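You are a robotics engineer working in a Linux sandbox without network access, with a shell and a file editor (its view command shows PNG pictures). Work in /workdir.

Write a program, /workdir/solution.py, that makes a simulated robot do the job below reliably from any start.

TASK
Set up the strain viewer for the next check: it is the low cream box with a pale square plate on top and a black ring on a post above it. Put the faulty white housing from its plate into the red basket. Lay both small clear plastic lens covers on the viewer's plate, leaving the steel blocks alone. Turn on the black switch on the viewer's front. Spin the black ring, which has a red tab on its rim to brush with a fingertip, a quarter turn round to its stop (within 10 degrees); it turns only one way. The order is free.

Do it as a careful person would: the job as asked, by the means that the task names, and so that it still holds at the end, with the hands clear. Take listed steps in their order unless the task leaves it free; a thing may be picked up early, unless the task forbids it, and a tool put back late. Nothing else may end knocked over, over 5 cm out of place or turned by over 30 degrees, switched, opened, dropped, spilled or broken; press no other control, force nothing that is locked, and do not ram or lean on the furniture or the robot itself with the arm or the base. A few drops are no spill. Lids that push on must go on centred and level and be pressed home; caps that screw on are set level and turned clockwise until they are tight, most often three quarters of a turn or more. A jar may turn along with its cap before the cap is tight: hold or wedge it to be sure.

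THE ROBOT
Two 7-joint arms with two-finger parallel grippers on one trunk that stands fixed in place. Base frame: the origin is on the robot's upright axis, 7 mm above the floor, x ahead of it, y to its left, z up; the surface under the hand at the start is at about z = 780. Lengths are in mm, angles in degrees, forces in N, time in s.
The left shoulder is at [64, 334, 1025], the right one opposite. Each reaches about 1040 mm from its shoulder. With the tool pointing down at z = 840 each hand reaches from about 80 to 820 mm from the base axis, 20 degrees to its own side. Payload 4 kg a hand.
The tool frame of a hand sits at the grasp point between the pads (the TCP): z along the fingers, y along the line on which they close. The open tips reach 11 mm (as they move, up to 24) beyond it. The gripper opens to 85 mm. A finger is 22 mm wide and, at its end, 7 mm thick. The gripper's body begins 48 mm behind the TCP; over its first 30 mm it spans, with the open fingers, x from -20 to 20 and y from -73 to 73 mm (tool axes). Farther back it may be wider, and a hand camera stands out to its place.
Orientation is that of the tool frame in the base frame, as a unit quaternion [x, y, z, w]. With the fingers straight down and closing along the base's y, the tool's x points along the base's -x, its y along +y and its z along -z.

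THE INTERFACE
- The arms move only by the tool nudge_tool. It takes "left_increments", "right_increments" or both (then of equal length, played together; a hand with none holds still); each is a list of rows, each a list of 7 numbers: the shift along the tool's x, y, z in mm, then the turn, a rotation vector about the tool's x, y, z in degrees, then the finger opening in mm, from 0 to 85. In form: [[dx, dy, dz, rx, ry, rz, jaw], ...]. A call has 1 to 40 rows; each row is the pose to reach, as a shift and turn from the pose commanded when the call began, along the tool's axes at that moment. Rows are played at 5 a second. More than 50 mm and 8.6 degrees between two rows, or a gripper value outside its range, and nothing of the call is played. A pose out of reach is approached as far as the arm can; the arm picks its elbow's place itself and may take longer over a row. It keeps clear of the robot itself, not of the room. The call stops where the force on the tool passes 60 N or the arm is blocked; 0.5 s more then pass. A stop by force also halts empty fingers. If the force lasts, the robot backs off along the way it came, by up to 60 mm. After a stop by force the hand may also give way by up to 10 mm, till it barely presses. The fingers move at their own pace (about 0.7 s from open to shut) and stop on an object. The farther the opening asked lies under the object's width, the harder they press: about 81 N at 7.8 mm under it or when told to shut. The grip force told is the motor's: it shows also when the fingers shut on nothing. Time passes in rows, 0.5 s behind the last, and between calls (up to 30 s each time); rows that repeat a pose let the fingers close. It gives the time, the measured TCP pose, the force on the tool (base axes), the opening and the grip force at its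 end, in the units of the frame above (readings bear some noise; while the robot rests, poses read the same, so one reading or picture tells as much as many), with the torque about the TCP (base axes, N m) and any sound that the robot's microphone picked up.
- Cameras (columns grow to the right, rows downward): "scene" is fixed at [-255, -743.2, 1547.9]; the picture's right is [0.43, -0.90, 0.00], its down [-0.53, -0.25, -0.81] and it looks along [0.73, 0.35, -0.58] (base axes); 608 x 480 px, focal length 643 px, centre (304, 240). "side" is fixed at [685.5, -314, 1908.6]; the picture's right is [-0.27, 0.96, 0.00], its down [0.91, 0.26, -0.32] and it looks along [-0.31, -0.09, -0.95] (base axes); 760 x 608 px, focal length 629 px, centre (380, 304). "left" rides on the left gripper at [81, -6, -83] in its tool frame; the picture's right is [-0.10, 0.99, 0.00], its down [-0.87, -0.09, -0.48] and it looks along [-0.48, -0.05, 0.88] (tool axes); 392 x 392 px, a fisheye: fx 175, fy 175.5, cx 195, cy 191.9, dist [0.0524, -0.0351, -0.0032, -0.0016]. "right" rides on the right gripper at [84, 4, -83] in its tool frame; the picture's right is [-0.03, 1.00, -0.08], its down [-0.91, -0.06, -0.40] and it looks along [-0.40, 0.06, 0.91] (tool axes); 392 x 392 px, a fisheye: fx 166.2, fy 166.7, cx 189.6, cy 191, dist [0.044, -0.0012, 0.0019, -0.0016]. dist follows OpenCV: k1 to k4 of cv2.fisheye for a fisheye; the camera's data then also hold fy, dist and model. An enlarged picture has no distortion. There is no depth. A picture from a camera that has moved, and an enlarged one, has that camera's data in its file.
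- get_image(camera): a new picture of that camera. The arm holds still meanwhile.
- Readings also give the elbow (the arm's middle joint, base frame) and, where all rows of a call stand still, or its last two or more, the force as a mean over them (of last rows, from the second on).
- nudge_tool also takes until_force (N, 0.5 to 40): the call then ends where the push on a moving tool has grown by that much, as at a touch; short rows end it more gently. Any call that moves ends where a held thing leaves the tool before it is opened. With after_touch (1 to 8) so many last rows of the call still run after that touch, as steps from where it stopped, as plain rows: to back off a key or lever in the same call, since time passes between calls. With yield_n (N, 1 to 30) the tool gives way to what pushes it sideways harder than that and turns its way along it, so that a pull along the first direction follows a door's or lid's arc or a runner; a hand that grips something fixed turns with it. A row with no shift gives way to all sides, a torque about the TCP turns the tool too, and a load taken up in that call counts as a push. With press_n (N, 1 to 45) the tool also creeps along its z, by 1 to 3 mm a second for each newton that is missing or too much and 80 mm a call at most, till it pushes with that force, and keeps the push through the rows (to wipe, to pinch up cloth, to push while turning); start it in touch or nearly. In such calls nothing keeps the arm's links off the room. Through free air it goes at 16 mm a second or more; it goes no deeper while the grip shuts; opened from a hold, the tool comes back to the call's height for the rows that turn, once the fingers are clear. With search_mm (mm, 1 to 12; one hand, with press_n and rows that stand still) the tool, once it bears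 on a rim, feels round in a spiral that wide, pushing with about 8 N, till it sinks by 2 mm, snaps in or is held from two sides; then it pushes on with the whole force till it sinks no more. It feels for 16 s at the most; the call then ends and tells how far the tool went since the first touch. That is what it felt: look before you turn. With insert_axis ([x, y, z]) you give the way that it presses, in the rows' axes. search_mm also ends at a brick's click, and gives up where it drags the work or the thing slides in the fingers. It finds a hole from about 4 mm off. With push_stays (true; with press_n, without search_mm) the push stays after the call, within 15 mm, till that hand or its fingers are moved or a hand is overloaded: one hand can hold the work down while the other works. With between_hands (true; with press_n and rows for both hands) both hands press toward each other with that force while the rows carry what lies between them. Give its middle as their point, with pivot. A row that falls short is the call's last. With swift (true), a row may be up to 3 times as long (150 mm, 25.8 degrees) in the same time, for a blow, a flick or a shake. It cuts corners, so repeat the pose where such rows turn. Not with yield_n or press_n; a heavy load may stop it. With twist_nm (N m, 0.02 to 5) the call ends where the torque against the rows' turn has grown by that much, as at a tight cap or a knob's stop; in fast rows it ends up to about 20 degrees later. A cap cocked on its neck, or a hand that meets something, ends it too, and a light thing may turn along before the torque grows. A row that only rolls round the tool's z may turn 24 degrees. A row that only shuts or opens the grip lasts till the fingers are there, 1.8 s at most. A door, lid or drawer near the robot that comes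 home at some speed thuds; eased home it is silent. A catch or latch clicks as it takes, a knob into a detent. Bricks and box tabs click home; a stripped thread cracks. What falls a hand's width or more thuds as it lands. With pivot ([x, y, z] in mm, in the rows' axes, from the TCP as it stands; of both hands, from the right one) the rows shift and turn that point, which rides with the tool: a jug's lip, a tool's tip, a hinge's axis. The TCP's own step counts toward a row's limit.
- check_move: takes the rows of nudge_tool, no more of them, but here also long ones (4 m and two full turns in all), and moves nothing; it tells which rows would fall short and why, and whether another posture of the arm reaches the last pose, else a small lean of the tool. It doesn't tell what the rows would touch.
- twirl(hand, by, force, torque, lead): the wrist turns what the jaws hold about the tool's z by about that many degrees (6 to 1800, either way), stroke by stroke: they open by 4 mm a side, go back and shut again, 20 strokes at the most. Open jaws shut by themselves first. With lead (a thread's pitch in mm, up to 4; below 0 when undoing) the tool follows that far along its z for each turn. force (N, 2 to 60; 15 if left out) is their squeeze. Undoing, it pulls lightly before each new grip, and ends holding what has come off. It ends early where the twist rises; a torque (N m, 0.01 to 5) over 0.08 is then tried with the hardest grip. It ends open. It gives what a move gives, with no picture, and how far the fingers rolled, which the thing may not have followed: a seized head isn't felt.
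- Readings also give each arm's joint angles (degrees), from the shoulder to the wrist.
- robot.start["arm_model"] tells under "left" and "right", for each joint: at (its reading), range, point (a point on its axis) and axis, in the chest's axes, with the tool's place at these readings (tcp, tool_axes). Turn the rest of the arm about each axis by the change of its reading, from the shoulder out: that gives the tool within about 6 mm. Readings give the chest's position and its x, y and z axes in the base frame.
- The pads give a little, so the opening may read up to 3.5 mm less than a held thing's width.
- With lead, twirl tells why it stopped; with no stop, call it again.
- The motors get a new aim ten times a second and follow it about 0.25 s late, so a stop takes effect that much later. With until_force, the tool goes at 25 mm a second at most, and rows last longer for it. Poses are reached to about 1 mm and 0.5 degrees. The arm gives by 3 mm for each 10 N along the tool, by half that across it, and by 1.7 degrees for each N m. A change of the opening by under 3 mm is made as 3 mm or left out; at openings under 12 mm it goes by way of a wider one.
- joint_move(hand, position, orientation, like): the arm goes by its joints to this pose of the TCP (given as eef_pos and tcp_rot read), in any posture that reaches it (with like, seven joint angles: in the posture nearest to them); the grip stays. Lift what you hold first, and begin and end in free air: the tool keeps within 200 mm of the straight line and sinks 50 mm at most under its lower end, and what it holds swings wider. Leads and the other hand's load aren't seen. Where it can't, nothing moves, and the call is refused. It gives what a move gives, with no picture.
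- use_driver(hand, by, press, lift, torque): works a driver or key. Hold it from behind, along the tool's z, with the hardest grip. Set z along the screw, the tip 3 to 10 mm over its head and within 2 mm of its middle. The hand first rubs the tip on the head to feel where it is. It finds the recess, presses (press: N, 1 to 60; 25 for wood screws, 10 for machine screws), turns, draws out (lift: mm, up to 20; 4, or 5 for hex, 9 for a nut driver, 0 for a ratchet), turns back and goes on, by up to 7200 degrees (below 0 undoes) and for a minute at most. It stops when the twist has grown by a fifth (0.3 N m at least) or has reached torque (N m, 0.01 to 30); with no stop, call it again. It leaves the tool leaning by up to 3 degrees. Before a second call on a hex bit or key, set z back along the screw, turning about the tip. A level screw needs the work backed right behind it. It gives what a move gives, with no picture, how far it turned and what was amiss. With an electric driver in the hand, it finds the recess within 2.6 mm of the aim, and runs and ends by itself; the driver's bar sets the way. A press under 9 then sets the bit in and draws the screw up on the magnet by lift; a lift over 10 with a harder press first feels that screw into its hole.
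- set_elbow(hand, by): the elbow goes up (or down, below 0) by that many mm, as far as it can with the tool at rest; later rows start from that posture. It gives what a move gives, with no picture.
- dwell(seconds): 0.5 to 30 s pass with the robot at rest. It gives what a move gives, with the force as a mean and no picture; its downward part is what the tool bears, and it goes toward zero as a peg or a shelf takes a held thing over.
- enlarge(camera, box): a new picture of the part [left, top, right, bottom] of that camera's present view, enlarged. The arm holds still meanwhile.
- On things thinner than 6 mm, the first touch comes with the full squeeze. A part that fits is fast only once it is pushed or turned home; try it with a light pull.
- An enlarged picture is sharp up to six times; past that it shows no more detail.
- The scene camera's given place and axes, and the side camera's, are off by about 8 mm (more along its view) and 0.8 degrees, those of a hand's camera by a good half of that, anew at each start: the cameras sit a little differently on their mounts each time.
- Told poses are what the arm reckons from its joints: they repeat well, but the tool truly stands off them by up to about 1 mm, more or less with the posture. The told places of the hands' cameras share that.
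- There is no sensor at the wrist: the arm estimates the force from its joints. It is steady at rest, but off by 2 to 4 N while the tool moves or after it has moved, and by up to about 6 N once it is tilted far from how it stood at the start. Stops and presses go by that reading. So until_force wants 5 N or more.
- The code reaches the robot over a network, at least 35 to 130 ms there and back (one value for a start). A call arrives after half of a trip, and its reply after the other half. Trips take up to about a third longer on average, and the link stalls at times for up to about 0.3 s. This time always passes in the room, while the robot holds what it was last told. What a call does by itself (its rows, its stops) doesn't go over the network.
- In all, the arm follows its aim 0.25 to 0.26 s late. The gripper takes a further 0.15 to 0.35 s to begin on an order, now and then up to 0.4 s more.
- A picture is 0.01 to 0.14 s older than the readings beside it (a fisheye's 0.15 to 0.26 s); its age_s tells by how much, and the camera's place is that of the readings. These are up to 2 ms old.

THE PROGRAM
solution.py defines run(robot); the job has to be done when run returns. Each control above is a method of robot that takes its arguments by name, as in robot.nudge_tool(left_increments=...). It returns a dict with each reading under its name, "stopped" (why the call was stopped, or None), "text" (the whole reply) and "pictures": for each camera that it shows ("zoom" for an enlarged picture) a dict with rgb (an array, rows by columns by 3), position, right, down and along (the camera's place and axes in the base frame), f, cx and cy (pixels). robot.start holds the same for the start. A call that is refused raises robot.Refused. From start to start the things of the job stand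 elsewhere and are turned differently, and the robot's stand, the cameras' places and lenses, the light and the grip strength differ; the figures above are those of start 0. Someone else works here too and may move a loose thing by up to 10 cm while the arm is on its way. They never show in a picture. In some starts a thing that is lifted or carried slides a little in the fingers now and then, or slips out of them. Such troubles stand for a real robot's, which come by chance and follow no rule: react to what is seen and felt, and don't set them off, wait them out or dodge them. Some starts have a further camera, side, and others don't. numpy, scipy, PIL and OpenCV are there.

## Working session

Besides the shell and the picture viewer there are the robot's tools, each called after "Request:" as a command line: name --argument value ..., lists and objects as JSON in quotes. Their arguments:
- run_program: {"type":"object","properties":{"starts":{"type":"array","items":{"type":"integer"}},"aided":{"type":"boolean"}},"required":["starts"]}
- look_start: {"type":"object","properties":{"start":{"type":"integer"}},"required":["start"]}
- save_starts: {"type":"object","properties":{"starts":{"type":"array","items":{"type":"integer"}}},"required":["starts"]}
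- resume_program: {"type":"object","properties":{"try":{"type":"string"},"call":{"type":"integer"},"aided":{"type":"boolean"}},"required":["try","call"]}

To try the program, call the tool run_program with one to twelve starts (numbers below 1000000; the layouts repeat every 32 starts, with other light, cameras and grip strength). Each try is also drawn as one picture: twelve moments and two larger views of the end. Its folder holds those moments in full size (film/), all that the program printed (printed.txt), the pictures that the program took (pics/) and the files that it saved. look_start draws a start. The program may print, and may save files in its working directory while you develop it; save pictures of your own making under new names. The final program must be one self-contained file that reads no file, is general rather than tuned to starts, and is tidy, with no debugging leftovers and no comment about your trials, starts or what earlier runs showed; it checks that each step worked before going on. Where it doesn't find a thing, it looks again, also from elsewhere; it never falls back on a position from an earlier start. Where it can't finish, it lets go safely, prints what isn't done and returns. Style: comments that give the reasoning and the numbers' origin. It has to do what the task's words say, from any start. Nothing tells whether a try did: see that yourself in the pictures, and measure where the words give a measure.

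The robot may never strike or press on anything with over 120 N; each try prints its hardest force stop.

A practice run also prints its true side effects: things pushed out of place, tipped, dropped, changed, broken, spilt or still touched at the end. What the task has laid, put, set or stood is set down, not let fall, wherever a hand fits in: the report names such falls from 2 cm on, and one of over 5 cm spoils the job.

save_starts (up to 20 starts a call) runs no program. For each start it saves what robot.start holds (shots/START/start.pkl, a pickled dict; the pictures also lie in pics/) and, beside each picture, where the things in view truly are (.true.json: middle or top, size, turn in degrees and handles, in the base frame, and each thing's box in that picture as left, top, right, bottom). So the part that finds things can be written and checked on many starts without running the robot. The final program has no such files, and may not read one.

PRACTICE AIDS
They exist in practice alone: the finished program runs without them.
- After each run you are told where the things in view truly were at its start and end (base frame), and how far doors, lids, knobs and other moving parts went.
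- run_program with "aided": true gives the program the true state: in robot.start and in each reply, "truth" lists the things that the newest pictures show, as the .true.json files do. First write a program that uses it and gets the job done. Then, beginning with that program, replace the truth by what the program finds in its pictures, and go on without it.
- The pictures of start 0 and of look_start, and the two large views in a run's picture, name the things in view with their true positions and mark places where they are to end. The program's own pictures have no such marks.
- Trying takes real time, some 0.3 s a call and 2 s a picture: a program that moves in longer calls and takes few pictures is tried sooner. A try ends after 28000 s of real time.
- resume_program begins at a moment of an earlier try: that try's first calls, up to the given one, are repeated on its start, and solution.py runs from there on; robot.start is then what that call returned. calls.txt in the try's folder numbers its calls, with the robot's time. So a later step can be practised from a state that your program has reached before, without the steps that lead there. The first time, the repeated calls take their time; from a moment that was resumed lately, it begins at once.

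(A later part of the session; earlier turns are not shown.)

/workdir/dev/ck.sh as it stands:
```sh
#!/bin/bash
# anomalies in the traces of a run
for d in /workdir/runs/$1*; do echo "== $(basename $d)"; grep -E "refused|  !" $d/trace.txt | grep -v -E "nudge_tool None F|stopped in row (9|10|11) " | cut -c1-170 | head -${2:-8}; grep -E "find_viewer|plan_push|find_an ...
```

Request:
run_program --starts '[131,135,142,143,150,153,155,154,156,157,158,159]'

```text
start 131: the program ran to its end; ended at 453 s after 273 calls; force stops 0; side effects: none; picture: runs/024_start131/film.png
truly, at the start (base frame, mm): faulty housing middle [499.0, -473.0, 948.0], turned -49.0 degrees; reject basket middle [859.0, -626.0, 874.0], turned -175.0 degrees; sample lens cover middle [671.0, -264.0, 851.0], turned 17.0 degrees; strain viewer stage top [567.0, -481.0, 938.0], turned 135.0 degrees; dull lens cover middle [397.0, -626.0, 851.0], turned -111.0 degrees; strain viewer switch middle [650.0, -398.0, 896.0], turned to 0.0 degrees (shut 0.0, open 90.0); strain viewer filter ring middle [572.0, -475.0, 1136.0], turned to 0.0 degrees (shut 0.0, open 90.0); force test stand down button middle [525.0, 520.0, 924.0], slid to -0.0 (shut 0.0, open 4.0); force test stand crosshead middle [469.0, 701.0, 1176.0], slid to 0.0 (shut 0.0, open 114.0)
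truly, at the end (base frame, mm): faulty housing middle [857.0, -624.0, 856.0], turned 5.0 degrees; reject basket middle [859.0, -626.0, 874.0], turned -175.0 degrees; sample lens cover middle [567.0, -439.0, 946.0], turned 0.0 degrees; strain viewer stage top [567.0, -481.0, 938.0], turned 135.0 degrees; dull lens cover middle [567.0, -523.0, 946.0], turned -90.0 degrees; strain viewer switch middle [650.0, -398.0, 896.0], turned to 90.0 degrees (shut 0.0, open 90.0); strain viewer filter ring middle [569.0, -475.0, 1136.0], turned to 90.0 degrees (shut 0.0, open 90.0); force test stand down button middle [525.0, 520.0, 924.0], slid to -0.0 (shut 0.0, open 4.0); force test stand crosshead middle [469.0, 701.0, 1176.0], slid to 0.0 (shut 0.0, open 114.0)
truly, parts that move: strain viewer switch turns from 0 (shut) to 90 (open) degrees: 0 at the start, 0 to 90 on the way, 90 at the end; strain viewer filter ring turns from 0 (shut) to 90 (open) degrees: 0 at the start, 0 to 90 on the way, 90 at the end; force test stand down button slides from 0 (shut) to 4 (open) mm: -0 at the start, -0 to -0 on the way, -0 at the end; force test stand crosshead slides from 0 (shut) to 114 (open) mm: 0 at the start, 0 to 0 on the way, 0 at the end; test bench third drawer slides from 0 (shut) to 356 (open) mm: 0 at the start, 0 to 0 on the way, 0 at the end; thickness gauge plunger slides from 0 (shut) to 46 (open) mm: -0 at the start, -0 to -0 on the way, -0 at the end
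Trying again: the fingers missed the lens cover.
The strain viewer is set up.

start 135: the program ran to its end; ended at 522 s after 245 calls; force stops 0; side effects: none; picture: runs/024_start135/film.png
truly, at the start (base frame, mm): faulty housing middle [686.0, -536.0, 877.0], turned 136.0 degrees; reject basket middle [594.0, -269.0, 809.0], turned 31.0 degrees; sample lens cover middle [693.0, -747.0, 787.0], turned 114.0 degrees; strain viewer stage top [643.0, -584.0, 868.0], turned -86.0 degrees; dull lens cover middle [825.0, -586.0, 787.0], turned 7.0 degrees; strain viewer switch middle [535.0, -592.0, 829.0], turned to 0.0 degrees (shut 0.0, open 90.0); strain viewer filter ring middle [636.0, -584.0, 1051.0], turned to 0.0 degrees (shut 0.0, open 90.0); thickness gauge plunger middle [587.0, -62.0, 1021.0], slid to -0.0 (shut 0.0, open 43.0); light booth light selector middle [577.0, 252.0, 1209.0], turned to 0.0 degrees (shut 0.0, open 120.0)
truly, at the end (base frame, mm): faulty housing middle [592.0, -266.0, 792.0], turned 150.0 degrees; reject basket middle [594.0, -269.0, 809.0], turned 31.0 degrees; sample lens cover middle [618.0, -613.0, 875.0], turned 140.0 degrees; strain viewer stage top [643.0, -584.0, 868.0], turned -86.0 degrees; dull lens cover middle [669.0, -555.0, 875.0], turned -79.0 degrees; strain viewer switch middle [535.0, -592.0, 829.0], turned to 90.0 degrees (shut 0.0, open 90.0); strain viewer filter ring middle [638.0, -586.0, 1051.0], turned to 90.0 degrees (shut 0.0, open 90.0); light booth light selector middle [577.0, 252.0, 1209.0], turned to 0.0 degrees (shut 0.0, open 120.0); thickness gauge plunger middle [587.0, -62.0, 1021.0], slid to -0.0 (shut 0.0, open 43.0); colour record sheet middle [435.0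, 385.0, 780.0], its own corners [[353.0, 473.0, 780.0], [385.0, 275.0, 780.0], [517.0, 297.0, 780.0], [484.0, 494.0, 780.0]], 100% lying open
truly, parts that move: strain viewer switch turns from 0 (shut) to 90 (open) degrees: 0 at the start, 0 to 90 on the way, 90 at the end; strain viewer filter ring turns from 0 (shut) to 90 (open) degrees: 0 at the start, 0 to 90 on the way, 90 at the end; thickness gauge plunger slides from 0 (shut) to 43 (open) mm: -0 at the start, -0 to -0 on the way, -0 at the end; light booth light selector turns from 0 (shut) to 120 (open) degrees: 0 at the start, 0 to 0 on the way, 0 at the end; test bench third drawer slides from 0 (shut) to 328 (open) mm: 0 at the start, 0 to 0 on the way, 0 at the end
The strain viewer is set up.

start 142: the program ran to its end; ended at 412 s after 316 calls; force stops 0; side effects: none; picture: runs/024_start142/film.png
truly, at the start (base frame, mm): faulty housing middle [528.0, -744.0, 850.0], turned 99.0 degrees; reject basket middle [420.0, -461.0, 784.0], turned 104.0 degrees; sample lens cover middle [542.0, -874.0, 764.0], turned 122.0 degrees; strain viewer stage top [524.0, -703.0, 841.0], turned -95.0 degrees; dull lens cover middle [730.0, -686.0, 764.0], turned 160.0 degrees; strain viewer switch middle [420.0, -694.0, 804.0], turned to 0.0 degrees (shut 0.0, open 90.0); strain viewer filter ring middle [517.0, -702.0, 1019.0], turned to 0.0 degrees (shut 0.0, open 90.0); thickness gauge plunger middle [554.0, -196.0, 990.0], slid to -0.0 (shut 0.0, open 42.0); light booth light selector middle [596.0, 106.0, 1172.0], turned to -0.0 degrees (shut 0.0, open 120.0)
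truly, at the end (base frame, mm): faulty housing middle [420.0, -464.0, 768.0], turned 14.0 degrees; reject basket middle [420.0, -461.0, 784.0], turned 104.0 degrees; sample lens cover middle [494.0, -727.0, 849.0], turned 145.0 degrees; strain viewer stage top [524.0, -703.0, 841.0], turned -95.0 degrees; dull lens cover middle [552.0, -680.0, 849.0], turned 146.0 degrees; strain viewer switch middle [420.0, -694.0, 804.0], turned to 90.0 degrees (shut 0.0, open 90.0); strain viewer filter ring middle [519.0, -705.0, 1019.0], turned to 90.0 degrees (shut 0.0, open 90.0); light booth light selector middle [596.0, 106.0, 1172.0], turned to -0.0 degrees (shut 0.0, open 120.0); colour record sheet middle [482.0, 256.0, 757.0], its own corners [[418.0, 353.0, 756.0], [417.0, 159.0, 757.0], [546.0, 158.0, 756.0], [547.0, 352.0, 756.0]], 100% lying open
truly, parts that move: strain viewer switch turns from 0 (shut) to 90 (open) degrees: 0 at the start, 0 to 90 on the way, 90 at the end; strain viewer filter ring turns from 0 (shut) to 90 (open) degrees: 0 at the start, 0 to 90 on the way, 90 at the end; thickness gauge plunger slides from 0 (shut) to 42 (open) mm: -0 at the start, -0 to -0 on the way, -0 at the end; light booth light selector turns from 0 (shut) to 120 (open) degrees: -0 at the start, -0 to -0 on the way, -0 at the end; test bench third drawer slides from 0 (shut) to 318 (open) mm: 0 at the start, 0 to 0 on the way, 0 at the end
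The strain viewer is set up.

start 143: the program ran to its end; ended at 3562 s after 3330 calls; force stops 0; side effects: none; picture: runs/024_start143/film.png
truly, at the start (base frame, mm): faulty housing middle [302.0, -669.0, 997.0], turned 30.0 degrees; reject basket middle [349.0, -941.0, 920.0], turned 10.0 degrees; sample lens cover middle [162.0, -464.0, 896.0], turned 146.0 degrees; strain viewer stage top [278.0, -725.0, 986.0], turned 96.0 degrees; dull lens cover middle [54.0, -879.0, 896.0], turned 33.0 degrees; strain viewer switch middle [399.0, -713.0, 943.0], turned to 0.0 degrees (shut 0.0, open 90.0); strain viewer filter ring middle [286.0, -725.0, 1194.0], turned to 0.0 degrees (shut 0.0, open 90.0)
truly, at the end (base frame, mm): faulty housing middle [302.0, -669.0, 997.0], turned 30.0 degrees; reject basket middle [349.0, -941.0, 920.0], turned 10.0 degrees; sample lens cover middle [311.0, -686.0, 1016.0], turned -130.0 degrees; strain viewer stage top [278.0, -725.0, 986.0], turned 96.0 degrees; dull lens cover middle [251.0, -758.0, 995.0], turned 51.0 degrees; strain viewer switch middle [399.0, -713.0, 943.0], turned to 90.0 degrees (shut 0.0, open 90.0); strain viewer filter ring middle [283.0, -722.0, 1194.0], turned to 90.0 degrees (shut 0.0, open 90.0)
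truly, parts that move: strain viewer switch turns from 0 (shut) to 90 (open) degrees: 0 at the start, 0 to 90 on the way, 90 at the end; strain viewer filter ring turns from 0 (shut) to 90 (open) degrees: 0 at the start, 0 to 90 on the way, 90 at the end; test bench third drawer slides from 0 (shut) to 372 (open) mm: 0 at the start, 0 to 0 on the way, 0 at the end; thickness gauge plunger slides from 0 (shut) to 49 (open) mm: -0 at the start, -0 to -0 on the way, -0 at the end
Could not put the faulty housing into the basket: the housing isn't to be found.
Trying again: the lens cover isn't seen where it was.
Trying again: the lens cover isn't seen where it was.
Could not lay the other lens cover on the plate: the lens cover isn't to be found.
Could not put the faulty housing into the basket: the housing isn't to be found.
Could not lay the other lens cover on the plate: the robot refused a move (it found no way there; nothing moved).
Not done: put the faulty housing into the basket; lay the other lens cover on the plate.

start 150: the program ran to its end; ended at 397 s after 220 calls; force stops 0; side effects: none; picture: runs/024_start150/film.png
truly, at the start (base frame, mm): faulty housing middle [514.0, -565.0, 990.0], turned 77.0 degrees; reject basket middle [436.0, -256.0, 915.0], turned 176.0 degrees; sample lens cover middle [278.0, -855.0, 890.0], turned 15.0 degrees; strain viewer stage top [437.0, -596.0, 981.0], turned -92.0 degrees; dull lens cover middle [343.0, -415.0, 890.0], turned -56.0 degrees; strain viewer switch middle [315.0, -592.0, 938.0], turned to 0.0 degrees (shut 0.0, open 90.0); strain viewer filter ring middle [429.0, -595.0, 1188.0], turned to 0.0 degrees (shut 0.0, open 90.0); colour record sheet middle [316.0, 517.0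, 882.0], its own corners [[233.0, 626.0, 882.0], [247.0, 400.0, 882.0], [398.0, 409.0, 882.0], [384.0, 635.0, 882.0]], 100% lying open; thickness gauge plunger middle [434.0, -3.0, 1154.0], slid to -0.0 (shut 0.0, open 48.0); test bench third drawer middle [346.0, -583.0, 745.0], slid to 0.0 (shut 0.0, open 371.0)
truly, at the end (base frame, mm): faulty housing middle [383.0, -259.0, 896.0], turned -3.0 degrees; reject basket middle [436.0, -256.0, 915.0], turned 176.0 degrees; sample lens cover middle [468.0, -626.0, 989.0], turned 58.0 degrees; strain viewer stage top [437.0, -596.0, 981.0], turned -92.0 degrees; dull lens cover middle [406.0, -565.0, 989.0], turned 104.0 degrees; strain viewer switch middle [315.0, -592.0, 938.0], turned to 90.0 degrees (shut 0.0, open 90.0); strain viewer filter ring middle [432.0, -598.0, 1188.0], turned to 90.0 degrees (shut 0.0, open 90.0); colour record sheet middle [316.0, 517.0, 882.0], its own corners [[233.0, 626.0, 882.0], [247.0, 400.0, 882.0], [398.0, 409.0, 882.0], [384.0, 635.0, 882.0]], 100% lying open; thickness gauge plunger middle [434.0, -3.0, 1154.0], slid to -0.0 (shut 0.0, open 48.0)
truly, parts that move: strain viewer switch turns from 0 (shut) to 90 (open) degrees: 0 at the start, 0 to 90 on the way, 90 at the end; strain viewer filter ring turns from 0 (shut) to 90 (open) degrees: 0 at the start, 0 to 90 on the way, 90 at the end; thickness gauge plunger slides from 0 (shut) to 48 (open) mm: -0 at the start, -0 to -0 on the way, -0 at the end; test bench third drawer slides from 0 (shut) to 371 (open) mm: 0 at the start, 0 to 0 on the way, 0 at the end; light booth light selector turns from 0 (shut) to 120 (open) degrees: 0 at the start, 0 to 0 on the way, 0 at the end
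The strain viewer is set up.

start 153: the program ran to its end; ended at 399 s after 234 calls; force stops 0; side effects: none; picture: runs/024_start153/film.png
truly, at the start (base frame, mm): faulty housing middle [550.0, -565.0, 884.0], turned 20.0 degrees; reject basket middle [398.0, -294.0, 815.0], turned 103.0 degrees; sample lens cover middle [362.0, -707.0, 794.0], turned -117.0 degrees; strain viewer stage top [497.0, -564.0, 874.0], turned -94.0 degrees; dull lens cover middle [772.0, -448.0, 794.0], turned 17.0 degrees; strain viewer switch middle [388.0, -556.0, 836.0], turned to 0.0 degrees (shut 0.0, open 90.0); strain viewer filter ring middle [489.0, -563.0, 1058.0], turned to 0.0 degrees (shut 0.0, open 90.0); thickness gauge plunger middle [517.0, -36.0, 1028.0], slid to -0.0 (shut 0.0, open 43.0); light booth light selector middle [554.0, 278.0, 1217.0], turned to -0.0 degrees (shut 0.0, open 120.0)
truly, at the end (base frame, mm): faulty housing middle [380.0, -296.0, 798.0], turned -167.0 degrees; reject basket middle [398.0, -294.0, 815.0], turned 103.0 degrees; sample lens cover middle [467.0, -590.0, 882.0], turned -109.0 degrees; strain viewer stage top [497.0, -564.0, 874.0], turned -94.0 degrees; dull lens cover middle [528.0, -537.0, 882.0], turned -4.0 degrees; strain viewer switch middle [388.0, -556.0, 836.0], turned to 90.0 degrees (shut 0.0, open 90.0); strain viewer filter ring middle [492.0, -566.0, 1058.0], turned to 90.0 degrees (shut 0.0, open 90.0); light booth light selector middle [554.0, 278.0, 1217.0], turned to -0.0 degrees (shut 0.0, open 120.0); colour record sheet middle [432.0, 431.0, 786.0], its own corners [[363.0, 531.0, 786.0], [367.0, 329.0, 786.0], [501.0, 332.0, 786.0], [498.0, 533.0, 786.0]], 100%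 lying open
truly, parts that move: strain viewer switch turns from 0 (shut) to 90 (open) degrees: 0 at the start, 0 to 90 on the way, 90 at the end; strain viewer filter ring turns from 0 (shut) to 90 (open) degrees: 0 at the start, 0 to 90 on the way, 90 at the end; thickness gauge plunger slides from 0 (shut) to 43 (open) mm: -0 at the start, -0 to -0 on the way, -0 at the end; light booth light selector turns from 0 (shut) to 120 (open) degrees: -0 at the start, -0 to -0 on the way, -0 at the end; test bench third drawer slides from 0 (shut) to 330 (open) mm: 0 at the start, 0 to 0 on the way, 0 at the end
Trying again: the fingers missed the lens cover.
The strain viewer is set up.

start 155: the program ran to its end; ended at 536 s after 342 calls; force stops 0; side effects: none; picture: runs/024_start155/film.png
truly, at the start (base frame, mm): faulty housing middle [693.0, 480.0, 972.0], turned -96.0 degrees; reject basket middle [809.0, 658.0, 897.0], turned 78.0 degrees; sample lens cover middle [509.0, 358.0, 874.0], turned -18.0 degrees; strain viewer stage top [663.0, 418.0, 962.0], turned -139.0 degrees; dull lens cover middle [927.0, 199.0, 874.0], turned -39.0 degrees; strain viewer switch middle [585.0, 507.0, 920.0], turned to 0.0 degrees (shut 0.0, open 90.0); strain viewer filter ring middle [658.0, 424.0, 1163.0], turned to 0.0 degrees (shut 0.0, open 90.0)
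truly, at the end (base frame, mm): faulty housing middle [806.0, 659.0, 879.0], turned 19.0 degrees; reject basket middle [809.0, 658.0, 897.0], turned 78.0 degrees; sample lens cover middle [667.0, 461.0, 970.0], turned -103.0 degrees; strain viewer stage top [663.0, 418.0, 962.0], turned -139.0 degrees; dull lens cover middle [662.0, 384.0, 970.0], turned -1.0 degrees; strain viewer switch middle [585.0, 507.0, 920.0], turned to 90.0 degrees (shut 0.0, open 90.0); strain viewer filter ring middle [658.0, 420.0, 1163.0], turned to 90.0 degrees (shut 0.0, open 90.0)
truly, parts that move: strain viewer switch turns from 0 (shut) to 90 (open) degrees: 0 at the start, 0 to 90 on the way, 90 at the end; strain viewer filter ring turns from 0 (shut) to 90 (open) degrees: 0 at the start, 0 to 90 on the way, 90 at the end; test bench third drawer slides from 0 (shut) to 361 (open) mm: 0 at the start, 0 to 0 on the way, 0 at the end; thickness gauge plunger slides from 0 (shut) to 47 (open) mm: -0 at the start, -0 to -0 on the way, -0 at the end
Trying again: the fingers missed the housing.
The strain viewer is set up.

start 154: the program ran to its end; ended at 342 s after 192 calls; force stops 0; side effects: none; picture: runs/024_start154/film.png
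truly, at the start (base frame, mm): faulty housing middle [509.0, -554.0, 887.0], turned -57.0 degrees; reject basket middle [374.0, -255.0, 818.0], turned -76.0 degrees; sample lens cover middle [360.0, -810.0, 797.0], turned -35.0 degrees; strain viewer stage top [458.0, -555.0, 877.0], turned -90.0 degrees; dull lens cover middle [692.0, -496.0, 797.0], turned 91.0 degrees; strain viewer switch middle [350.0, -556.0, 839.0], turned to 0.0 degrees (shut 0.0, open 90.0); strain viewer filter ring middle [451.0, -555.0, 1062.0], turned to 0.0 degrees (shut 0.0, open 90.0); thickness gauge plunger middle [439.0, -26.0, 1032.0], slid to -0.0 (shut 0.0, open 43.0)
truly, at the end (base frame, mm): faulty housing middle [354.0, -268.0, 801.0], turned -172.0 degrees; reject basket middle [374.0, -255.0, 818.0], turned -76.0 degrees; sample lens cover middle [430.0, -582.0, 885.0], turned 30.0 degrees; strain viewer stage top [458.0, -555.0, 877.0], turned -90.0 degrees; dull lens cover middle [484.0, -527.0, 885.0], turned 60.0 degrees; strain viewer switch middle [350.0, -556.0, 839.0], turned to 90.0 degrees (shut 0.0, open 90.0); strain viewer filter ring middle [454.0, -557.0, 1062.0], turned to 90.0 degrees (shut 0.0, open 90.0)
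truly, parts that move: strain viewer switch turns from 0 (shut) to 90 (open) degrees: 0 at the start, 0 to 90 on the way, 90 at the end; strain viewer filter ring turns from 0 (shut) to 90 (open) degrees: 0 at the start, 0 to 90 on the way, 90 at the end; thickness gauge plunger slides from 0 (shut) to 43 (open) mm: -0 at the start, -0 to -0 on the way, -0 at the end; test bench third drawer slides from 0 (shut) to 331 (open) mm: 0 at the start, 0 to 0 on the way, 0 at the end
The strain viewer is set up.

start 156: the program ran to its end; ended at 369 s after 217 calls; force stops 0; side effects: none; picture: runs/024_start156/film.png
truly, at the start (base frame, mm): faulty housing middle [393.0, -620.0, 985.0], turned -121.0 degrees; reject basket middle [311.0, -302.0, 910.0], turned 69.0 degrees; sample lens cover middle [349.0, -861.0, 886.0], turned 142.0 degrees; strain viewer stage top [441.0, -598.0, 975.0], turned -96.0 degrees; dull lens cover middle [657.0, -483.0, 886.0], turned -174.0 degrees; strain viewer switch middle [322.0, -586.0, 933.0], turned to 0.0 degrees (shut 0.0, open 90.0); strain viewer filter ring middle [433.0, -597.0, 1178.0], turned to 0.0 degrees (shut 0.0, open 90.0); colour record sheet middle [408.0, 502.0, 878.0], its own corners [[336.0, 615.0, 878.0], [332.0, 392.0, 878.0], [480.0, 390.0, 878.0], [484.0, 612.0, 878.0]], 100% lying open; thickness gauge plunger middle [484.0, -17.0, 1145.0], slid to -0.0 (shut 0.0, open 48.0); test bench third drawer middle [352.0, -578.0, 744.0], slid to 0.0 (shut 0.0, open 365.0)
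truly, at the end (base frame, mm): faulty housing middle [310.0, -303.0, 891.0], turned -20.0 degrees; reject basket middle [311.0, -302.0, 910.0], turned 69.0 degrees; sample lens cover middle [407.0, -625.0, 983.0], turned -171.0 degrees; strain viewer stage top [441.0, -598.0, 975.0], turned -96.0 degrees; dull lens cover middle [473.0, -573.0, 983.0], turned 158.0 degrees; strain viewer switch middle [322.0, -586.0, 933.0], turned to 90.0 degrees (shut 0.0, open 90.0); strain viewer filter ring middle [435.0, -600.0, 1178.0], turned to 90.0 degrees (shut 0.0, open 90.0); colour record sheet middle [408.0, 502.0, 878.0], its own corners [[336.0, 615.0, 878.0], [332.0, 392.0, 878.0], [480.0, 390.0, 878.0], [484.0, 612.0, 878.0]], 100% lying open; thickness gauge plunger middle [484.0, -17.0, 1145.0], slid to -0.0 (shut 0.0, open 48.0)
truly, parts that move: strain viewer switch turns from 0 (shut) to 90 (open) degrees: 0 at the start, 0 to 90 on the way, 90 at the end; strain viewer filter ring turns from 0 (shut) to 90 (open) degrees: 0 at the start, 0 to 90 on the way, 90 at the end; thickness gauge plunger slides from 0 (shut) to 48 (open) mm: -0 at the start, -0 to -0 on the way, -0 at the end; test bench third drawer slides from 0 (shut) to 365 (open) mm: 0 at the start, 0 to 0 on the way, 0 at the end
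Trying again: the housing isn't seen where it was.
The strain viewer is set up.

start 157: the program ran to its end; ended at 458 s after 265 calls; force stops 0; side effects: none; picture: runs/024_start157/film.png
truly, at the start (base frame, mm): faulty housing middle [438.0, -633.0, 990.0], turned -25.0 degrees; reject basket middle [400.0, -300.0, 914.0], turned 92.0 degrees; sample lens cover middle [293.0, -780.0, 890.0], turned -142.0 degrees; strain viewer stage top [471.0, -605.0, 980.0], turned -94.0 degrees; dull lens cover middle [677.0, -374.0, 890.0], turned 64.0 degrees; strain viewer switch middle [351.0, -595.0, 937.0], turned to 0.0 degrees (shut 0.0, open 90.0); strain viewer filter ring middle [463.0, -604.0, 1184.0], turned to 0.0 degrees (shut 0.0, open 90.0); colour record sheet middle [406.0, 499.0, 882.0], its own corners [[330.0, 610.0, 882.0], [333.0, 386.0, 882.0], [481.0, 388.0, 882.0], [479.0, 611.0, 882.0]], 100% lying open; thickness gauge plunger middle [497.0, -20.0, 1150.0], slid to -0.0 (shut 0.0, open 48.0); test bench third drawer middle [382.0, -587.0, 747.0], slid to 0.0 (shut 0.0, open 366.0)
truly, at the end (base frame, mm): faulty housing middle [402.0, -301.0, 896.0], turned 92.0 degrees; reject basket middle [400.0, -300.0, 914.0], turned 92.0 degrees; sample lens cover middle [439.0, -633.0, 988.0], turned -140.0 degrees; strain viewer stage top [471.0, -605.0, 980.0], turned -94.0 degrees; dull lens cover middle [506.0, -576.0, 988.0], turned -4.0 degrees; strain viewer switch middle [351.0, -595.0, 937.0], turned to 90.0 degrees (shut 0.0, open 90.0); strain viewer filter ring middle [465.0, -607.0, 1184.0], turned to 90.0 degrees (shut 0.0, open 90.0); colour record sheet middle [406.0, 499.0, 882.0], its own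 corners [[330.0, 610.0, 882.0], [333.0, 386.0, 882.0], [481.0, 388.0, 882.0], [479.0, 611.0, 882.0]], 100% lying open; thickness gauge plunger middle [497.0, -20.0, 1150.0], slid to -0.0 (shut 0.0, open 48.0)
truly, parts that move: strain viewer switch turns from 0 (shut) to 90 (open) degrees: 0 at the start, 0 to 90 on the way, 90 at the end; strain viewer filter ring turns from 0 (shut) to 90 (open) degrees: 0 at the start, 0 to 90 on the way, 90 at the end; thickness gauge plunger slides from 0 (shut) to 48 (open) mm: -0 at the start, -0 to -0 on the way, -0 at the end; test bench third drawer slides from 0 (shut) to 366 (open) mm: 0 at the start, 0 to 0 on the way, 0 at the end
Trying again: the housing isn't seen where it was.
The strain viewer is set up.

start 158: the program ran to its end; ended at 395 s after 234 calls; force stops 0; side effects: none; picture: runs/024_start158/film.png
truly, at the start (base frame, mm): faulty housing middle [453.0, -530.0, 864.0], turned -146.0 degrees; reject basket middle [363.0, -207.0, 796.0], turned -2.0 degrees; sample lens cover middle [447.0, -686.0, 775.0], turned -138.0 degrees; strain viewer stage top [520.0, -525.0, 854.0], turned -87.0 degrees; dull lens cover middle [582.0, -327.0, 775.0], turned -84.0 degrees; strain viewer switch middle [413.0, -531.0, 817.0], turned to 0.0 degrees (shut 0.0, open 90.0); strain viewer filter ring middle [513.0, -525.0, 1035.0], turned to 0.0 degrees (shut 0.0, open 90.0); thickness gauge plunger middle [474.0, -9.0, 1006.0], slid to -0.0 (shut 0.0, open 42.0); light booth light selector middle [470.0, 302.0, 1191.0], turned to 0.0 degrees (shut 0.0, open 120.0)
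truly, at the end (base frame, mm): faulty housing middle [365.0, -204.0, 780.0], turned -87.0 degrees; reject basket middle [363.0, -207.0, 796.0], turned -2.0 degrees; sample lens cover middle [495.0, -553.0, 862.0], turned -97.0 degrees; strain viewer stage top [520.0, -525.0, 854.0], turned -87.0 degrees; dull lens cover middle [545.0, -496.0, 862.0], turned -102.0 degrees; strain viewer switch middle [413.0, -531.0, 817.0], turned to 90.0 degrees (shut 0.0, open 90.0); strain viewer filter ring middle [515.0, -527.0, 1035.0], turned to 90.0 degrees (shut 0.0, open 90.0); light booth light selector middle [470.0, 302.0, 1191.0], turned to 0.0 degrees (shut 0.0, open 120.0); colour chip middle [292.0, 800.0, 774.0], turned -83.0 degrees
truly, parts that move: strain viewer switch turns from 0 (shut) to 90 (open) degrees: 0 at the start, 0 to 90 on the way, 90 at the end; strain viewer filter ring turns from 0 (shut) to 90 (open) degrees: 0 at the start, 0 to 90 on the way, 90 at the end; thickness gauge plunger slides from 0 (shut) to 42 (open) mm: -0 at the start, -0 to -0 on the way, -0 at the end; light booth light selector turns from 0 (shut) to 120 (open) degrees: 0 at the start, 0 to 0 on the way, 0 at the end; test bench third drawer slides from 0 (shut) to 324 (open) mm: 0 at the start, 0 to 0 on the way, 0 at the end
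Trying again: the fingers missed the housing.
Trying again: the housing isn't seen where it was.
The strain viewer is set up.

start 159: the program ran to its end; ended at 411 s after 256 calls; force stops 0; side effects: none; picture: runs/024_start159/film.png
truly, at the start (base frame, mm): faulty housing middle [456.0, -585.0, 884.0], turned -152.0 degrees; reject basket middle [288.0, -150.0, 815.0], turned -93.0 degrees; sample lens cover middle [413.0, -750.0, 793.0], turned 142.0 degrees; strain viewer stage top [458.0, -553.0, 874.0], turned -91.0 degrees; dull lens cover middle [644.0, -324.0, 793.0], turned -31.0 degrees; strain viewer switch middle [349.0, -551.0, 836.0], turned to 0.0 degrees (shut 0.0, open 90.0); strain viewer filter ring middle [451.0, -553.0, 1060.0], turned to 0.0 degrees (shut 0.0, open 90.0); thickness gauge plunger middle [454.0, -22.0, 1030.0], slid to -0.0 (shut 0.0, open 43.0); light booth light selector middle [476.0, 297.0, 1220.0], turned to -0.0 degrees (shut 0.0, open 120.0)
truly, at the end (base frame, mm): faulty housing middle [286.0, -151.0, 798.0], turned -34.0 degrees; reject basket middle [288.0, -150.0, 815.0], turned -93.0 degrees; sample lens cover middle [429.0, -581.0, 882.0], turned 164.0 degrees; strain viewer stage top [458.0, -553.0, 874.0], turned -91.0 degrees; dull lens cover middle [486.0, -526.0, 882.0], turned -91.0 degrees; strain viewer switch middle [349.0, -551.0, 836.0], turned to 90.0 degrees (shut 0.0, open 90.0); strain viewer filter ring middle [453.0, -555.0, 1060.0], turned to 90.0 degrees (shut 0.0, open 90.0); light booth light selector middle [476.0, 297.0, 1220.0], turned to -0.0 degrees (shut 0.0, open 120.0); colour record sheet middle [346.0, 445.0, 786.0], its own corners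 [[272.0, 542.0, 786.0], [285.0, 339.0, 786.0], [420.0, 348.0, 786.0], [407.0, 550.0, 786.0]], 100% lying open
truly, parts that move: strain viewer switch turns from 0 (shut) to 90 (open) degrees: 0 at the start, 0 to 90 on the way, 90 at the end; strain viewer filter ring turns from 0 (shut) to 90 (open) degrees: 0 at the start, 0 to 90 on the way, 90 at the end; thickness gauge plunger slides from 0 (shut) to 43 (open) mm: -0 at the start, -0 to -0 on the way, -0 at the end; light booth light selector turns from 0 (shut) to 120 (open) degrees: -0 at the start, -0 to -0 on the way, -0 at the end; test bench third drawer slides from 0 (shut) to 333 (open) mm: 0 at the start, 0 to 0 on the way, 0 at the end
The strain viewer is set up.
```

```bash
cd /workdir/dev; head -32 ../runs/024_start143/trace.txt | cut -c1-180; ./ck.sh 024 4
```

```text
0 #1 find_viewer True  [0.66] cpu 7
18 #3 measure_viewer True right [ 277.3 -719.1  890.9  185.5] 1.080  cam [-0.  -0.   0.  -0.2  0.2 -0.1] [0.4] cpu 1
33 #3   ! joint_move None F [0.3, -2.1, 0.3] w 85.3 dq 8 []
48 #3   ! joint_move None F [2.4, -3.3, -1.0] w 85.3 dq 56 []
54 #5 measure_viewer True right [ 278.  -724.5  882.1  185.7] 1.108  cam [-0.1 -1.3 -5.  -0.   0.3 -0.2] [0.57] cpu 0
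61 #7 measure_viewer True right [ 277.7 -725.9  884.1  185.6] 1.095  cam [ 0.5 -3.7  0.  -0.1  0.4 -0.1] [0.51] cpu 0
61 #9 measure_viewer True scene [ 277.8 -725.9  887.5  185.6] 1.074  cam [  0.1   1.4 -19.2   0.8  -0.1  -1. ] [0.66] cpu 1
61 #12 find_near True bask at [-47.9 204.5   0.7] yaw 184 sh 0 [0.9] cpu 0
61 #12 find_anywhere True bask at [-47.9 204.5   0.7] yaw 184 sh 0 [0.42, 0.75, 0.9] cpu 1
61 #15 find_near True hous at [-27.1 -49.9  92. ] yaw 204 sh 1 [0.63] cpu 1
61 #15 find_anywhere True hous at [-27.1 -49.9  92. ] yaw 204 sh 1 [0.2, 0.67, 0.63] cpu 4
61 #23 find_near True lens at [219.6 121.4   0. ] yaw 208 sh 0 [0.65] cpu 0
61 #23 find_anywhere True lens at [219.6 121.4   0. ] yaw 208 sh 0 8 tiles [0.67, 0.65, 0.22, 0.18] cpu 7
61 #72 find_near True lens at [  82.5 -250.9    0. ] yaw 320 sh 0 [0.45, 0.46] cpu 1
61 #72 find_anywhere True lens at [  82.5 -250.9    0. ] yaw 320 sh 0 47 tiles [0.46, 0.46, 0.45, 0.43] cpu 37
61 #73 confirm True bask at [-45.  200.   -0.1] yaw 185 sh 0 [0.37] cpu 0
61 #75 confirm True hous at [-27.1 -49.9  92. ] yaw 204 sh 1 [0.18, 0.63] cpu 0
118 #77 measure_viewer True right [ 277.7 -726.1  886.9  185.6] 1.078  cam [ 1.1 -6.   6.4 -0.2  0.3 -0.1] [0.54] cpu 0
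118 #79 find_near False hous at [-27.  -49.9  92.2] yaw 204 sh 1 [0.14, 0.19] cpu 2
118 #126 find_anywhere False hous at [-27.  -49.9  92.2] yaw 204 sh 1 45 tiles [0.28, 0.26, 0.25, 0.23] cpu 60
190 #128 measure_viewer True right [ 277.7 -726.1  886.7  185.6] 1.079  cam [ 1.1 -6.1  6.  -0.2  0.3 -0.1] [0.44] cpu 0
190 #130 find_near False hous at [-27.  -49.8  92.3] yaw 204 sh 1 [0.23, 0.19] cpu 2
190 #168 find_anywhere False hous at [-27.  -49.8  92.3] yaw 204 sh 1 35 tiles [0.27, 0.22, 0.22, 0.21] cpu 45
249 #170 measure_viewer False right [ 277.7 -726.1  886.7  185.6] 1.079  cam [ 1.1 -6.1  6.  -0.2  0.3 -0.1] [0.36] cpu 0
249 #172 find_near False hous at [-27.  -49.8  92.3] yaw 204 sh 1 [0.1, 0.1] cpu 2
249 #217 find_anywhere False hous at [-27.  -49.8  92.3] yaw 204 sh 1 44 tiles [0.35, 0.26, 0.25, 0.24] cpu 58
323 #219 measure_viewer True right [ 277.6 -726.1  886.7  185.6] 1.079  cam [ 1.6 -5.8  6.2 -0.2  0.3 -0.2] [0.56] cpu 0
323 #267 find_anywhere False hous at [-27.1 -49.8  92.3] yaw 204 sh 1 44 tiles [0.34, 0.27, 0.26, 0.23] cpu 52
389 #269 measure_viewer True right [ 277.6 -726.1  886.3  185.4] 1.081  cam [ 1.4 -5.5  5.5 -0.2  0.2  0. ] [0.54] cpu 0
389 #310 find_anywhere False hous at [-26.9 -49.8  92.5] yaw 205 sh 1 38 tiles [0.3, 0.26, 0.24, 0.22] cpu 42
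440 #312 measure_viewer False right [ 277.6 -726.1  886.3  185.4] 1.081  cam [ 1.4 -5.5  5.5 -0.2  0.2  0. ] [0.32] cpu 0
440 #314 find_near False hous at [-26.9 -49.8  92.5] yaw 205 sh 1 [0.06, 0.34] cpu 1
== 024_start131
168 #85   ! joint_move None F [-2.8, 0.5, 9.5] w 85.1 dq 3 []
170 #85   ! joint_move None F [-1.5, 0.0, 9.5] w 85.1 dq 3 []
178 #85   ! joint_move None F [-3.7, -1.0, 3.9] w 85.1 dq 10 []
349 #105   ! nudge_tool stopped in row 16 (right hand): the force on the tool changed by as much as was asked; the F [-1.2, -1.2, -0.2] w 35.3 dq 0 []
  [0.64];find_anywhere False lens at [-218.   -77.4    0.7] yaw 152 sh 0 39 tiles [0.33, 0.29, 0.28, 0.24];ring_turn 0.0 [0.88];ring_turn 90.3 [0.77];switch_turn None ;switch_turn -0.1 [0.62];switch_turn None ;switch_turn 89.9 [0.38];ring_turn 90.1 [0.0, 0.83];switch_turn 89.8 [0.39];

== 024_start135
12 #1   ! joint_move None F [-3.1, -0.5, 0.2] w 85.1 dq 10 []
105 #34   ! nudge_tool stopped in row 3 (right hand): the force on the tool changed by as much as was asked; the  F [-2.3, -1.8, 0.7] w 49.6 dq 0 []
  [0.7];plan_push [186.8  40.7   0.2] ;plan_push [210.4  19.6   0.2] ;plan_push [213.9  44.6   0.2] ;plan_push [211.   70.9   0.2] ;ring_turn 0.1 [0.7];ring_turn 89.8 [0.9];switch_turn None ;switch_turn -0.2 [0.65];switch_turn 90.2 [0.65];ring_turn 90.3 [0.87];switch_turn 90.2 [0.66];

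== 024_start142
120 #67   ! joint_move None F [0.5, -1.9, 0.7] w 59.2 dq 9 []
  [0.63];find_anywhere False  40 tiles [0.34, 0.29, 0.26, 0.21];plan_push [  0.4 -12.   92. ] ;find_anywhere False  38 tiles [0.24, 0.18, 0.16, 0.16];ring_turn -1.7 [0.61];ring_turn 90.4 [0.66];switch_turn None ;switch_turn -0.0 [0.73];switch_turn 89.4 [0.74];ring_turn 89.6 [0.78];switch_turn 89.5 [0.76];

== 024_start143
33 #3   ! joint_move None F [0.3, -2.1, 0.3] w 85.3 dq 8 []
48 #3   ! joint_move None F [2.4, -3.3, -1.0] w 85.3 dq 56 []
1136 #826   ! joint_move None F [-1.2, -1.1, -0.8] w 85.3 dq 8 []
1317 #972   ! nudge_tool stopped in row 4 (right hand): the force on the tool changed by as much as was asked; the  F [0.6, -1.0, 0.0] w 36.7 dq 0 []
  [0.66];find_anywhere False hous at [-27.  -49.9  92.2] yaw 204 sh 1 45 tiles [0.28, 0.26, 0.25, 0.23];find_anywhere False hous at [-27.  -49.8  92.3] yaw 204 sh 1 35 tiles [0.27, 0.22, 0.22, 0.21];find_anywhere False hous at [-27.  -49.8  92.3] yaw 204 sh 1 44 tiles [0.35, 0.26, 0.25, 0.24];find_anywhere False hous at [-27.1 -49.8  92.3] yaw 204 sh 1 44 tiles [0.34, 0.27, 0.26, 0.23];find_anywhere False hous at [-2

== 024_start150
308 #58   ! joint_move None F [1.2, 0.0, -0.1] w 85.0 dq 10 []
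313 #58   ! joint_move None F [1.5, 3.6, -1.0] w 85.0 dq 9 []
315 #58   ! joint_move None F [2.4, 1.0, -0.2] w 85.0 dq 10 []
317 #58   ! joint_move None F [2.3, -0.8, 0.6] w 85.0 dq 9 []
  [0.54];ring_turn -0.1 [0.84];ring_turn 90.2 [0.89];switch_turn None ;switch_turn -0.0 [0.6];switch_turn None ;switch_turn 90.2 [0.52];ring_turn 89.9 [0.85];switch_turn 90.2 [0.41];

== 024_start153
13 #1   ! joint_move None F [-0.4, 1.2, 1.4] w 85.1 dq 9 []
22 #1   ! joint_move None F [1.2, 0.6, 1.4] w 85.1 dq 11 []
  [0.65];ring_turn -2.2 [0.6];ring_turn 90.0 [0.91];switch_turn None ;switch_turn 0.1 [0.58];switch_turn 90.5 [0.64];ring_turn 89.8 [0.82];switch_turn 90.1 [0.65];

== 024_start154
12 #1   ! joint_move None F [1.3, 0.2, -0.2] w 85.3 dq 10 []
14 #1   ! joint_move None F [-0.5, 0.9, -1.6] w 85.3 dq 12 []
  [0.62];ring_turn -0.1 [0.0, 0.88];ring_turn 91.8 [0.84];switch_turn None ;switch_turn 0.1 [0.63];switch_turn None ;switch_turn 90.1 [0.42];ring_turn 89.9 [0.92];switch_turn 90.1 [0.42];

== 024_start155
410 #160 refused joint_move the robot refused a move (it found no way there; nothing moved)
414 #160   ! joint_move None F [0.8, -2.3, -1.5] w 54.7 dq 9 []
  [0.66];find_anywhere False  51 tiles [0.35, 0.23, 0.22, 0.22];ring_turn -0.1 [0.75];ring_turn 90.3 [0.69];switch_turn None ;switch_turn 1.0 [0.59];switch_turn 90.2 [0.59];ring_turn 90.3 [0.95];switch_turn 90.0 [0.62];

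== 024_start156
10 #1   ! joint_move None F [1.3, -1.3, -3.2] w 85.2 dq 8 []
146 #69 refused joint_move the robot refused a move (it found no way there; nothing moved)
220 #77   ! nudge_tool stopped in row 14 (right hand): the force on the tool changed by as much as was asked; the F [2.7, 0.4, 2.9] w 59.1 dq 0 []
  [0.75];ring_turn -1.6 [0.76];ring_turn 89.9 [0.77];switch_turn None ;switch_turn 0.0 [0.62];switch_turn 90.0 [0.71];ring_turn 89.9 [0.92];switch_turn 90.0 [0.71];

== 024_start157
32 #5   ! joint_move None F [-0.8, 3.7, 2.7] w 85.3 dq 11 []
  [0.69];ring_turn 0.0 [0.82];ring_turn 89.5 [0.89];switch_turn None ;switch_turn -0.0 [0.66];switch_turn 90.2 [0.68];ring_turn 89.9 [0.94];switch_turn 90.4 [0.69];

== 024_start158
14 #1   ! joint_move None F [-0.8, -1.6, -0.8] w 85.0 dq 9 []
17 #1   ! joint_move None F [1.1, 0.8, 0.5] w 85.0 dq 13 []
180 #48   ! joint_move None F [1.4, 1.6, -1.2] w 85.0 dq 8 []
  [0.61];ring_turn -0.1 [0.78];ring_turn 89.8 [0.74];switch_turn None ;switch_turn 0.1 [0.63];switch_turn None ;switch_turn None [0.37];switch_turn None [0.36];switch_turn 90.1 [0.7];ring_turn 90.3 [0.61];switch_turn 89.9 [0.71];

== 024_start159
10 #1   ! joint_move None F [-2.1, 2.3, -1.0] w 85.1 dq 9 []
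21 #1 refused joint_move the robot refused a move (it found no way there; nothing moved)
25 #1   ! joint_move None F [0.5, 3.1, -2.2] w 85.1 dq 99 []
25 #1 refused joint_move the robot refused a move (it found no way there; nothing moved)
  [0.64];ring_turn 2.8 [0.52];ring_turn 89.7 [0.79];switch_turn None ;switch_turn -0.0 [0.68];switch_turn None ;switch_turn None ;switch_turn 113.2 [0.37];ring_turn 90.1 [0.75];switch_turn 112.6 [0.38];
```

```bash
cd /workdir/dev; python3 rp.py 024_start143:15,74,78,129,171,313; cp m1.png m2.png; grep -E "find_near False hous" ../runs/024_start143/trace.txt | cut -d' ' -f2 | tr '\n' ' '; tail -12 ../runs/024_start159/trace.txt | cut -c1-150;  grep switch_turn ../runs/024_start158/trace.txt ../runs/024_start131/trace.txt | cut -c1-100
```

```text
#79 #130 #172 #314 #414 #418 #477 #524 #553 #557 #604 #654 #1970 #2018 #2071 #2125 #2170 #2177 #2223 #2281 #2336 #2340 #2398 #2455 #2458 #2504 #2560 389 #104   ! nudge_tool None F [-4.2, 24.8, 3.1] w 51.8 dq 0 []
390 #104   ! nudge_tool None F [-3.9, 28.6, 3.3] w 51.8 dq 0 []
391 #104   ! nudge_tool None F [-2.2, 30.9, 2.4] w 52.5 dq 0 []
393 #104 switch_turn None true []  cpu 0
395 #104 set_jaw 85.0 85.1  cpu 0
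400 #106 measure_viewer True right [ 458.1 -553.1  785.1   -1.3] 0.967  cam [ 2.9  4.8  0.4 -0.   0.2 -0. ] [0.7] cpu 0
400 #106 switch_turn None true []  cpu 0
406 #108 measure_viewer True right [ 458.1 -553.1  785.1   -1.3] 0.966  cam [ 2.9  4.8  0.5 -0.   0.2 -0. ] [0.75] cpu 0
406 #109 switch_turn 113.2 true [] [0.37] cpu 0
406 #111 ring_turn 90.1 true [] [0.75] cpu 0
406 #112 switch_turn 112.6 true [] [0.38] cpu 0
411 #114 measure_viewer True right [ 458.1 -553.1  785.1   -1.3] 0.967  cam [ 2.8  5.   0.5  0.   0.2 -0.1] [0.64] cpu 0
../runs/024_start158/trace.txt:337 #72 switch_turn None true []  cpu 0
../runs/024_start158/trace.txt:347 #74 switch_turn 0.1 true [] [0.63] cpu 0
../runs/024_start158/trace.txt:368 #74 switch_turn None true []  cpu 0
../runs/024_start158/trace.txt:376 #77 switch_turn None true [] [0.37] cpu 0
../runs/024_start158/trace.txt:382 #80 switch_turn None true [] [0.36] cpu 0
../runs/024_start158/trace.txt:389 #83 switch_turn 90.1 true [] [0.7] cpu 0
../runs/024_start158/trace.txt:389 #86 switch_turn 89.9 true [] [0.71] cpu 0
../runs/024_start131/trace.txt:406 #115 switch_turn None true []  cpu 0
../runs/024_start131/trace.txt:414 #118 switch_turn -0.1 true [] [0.62] cpu 0
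../runs/024_start131/trace.txt:437 #118 switch_turn None true []  cpu 0
../runs/024_start131/trace.txt:444 #121 switch_turn 89.9 true [] [0.38] cpu 0
../runs/024_start131/trace.txt:444 #124 switch_turn 89.8 true [] [0.39] cpu 0
```

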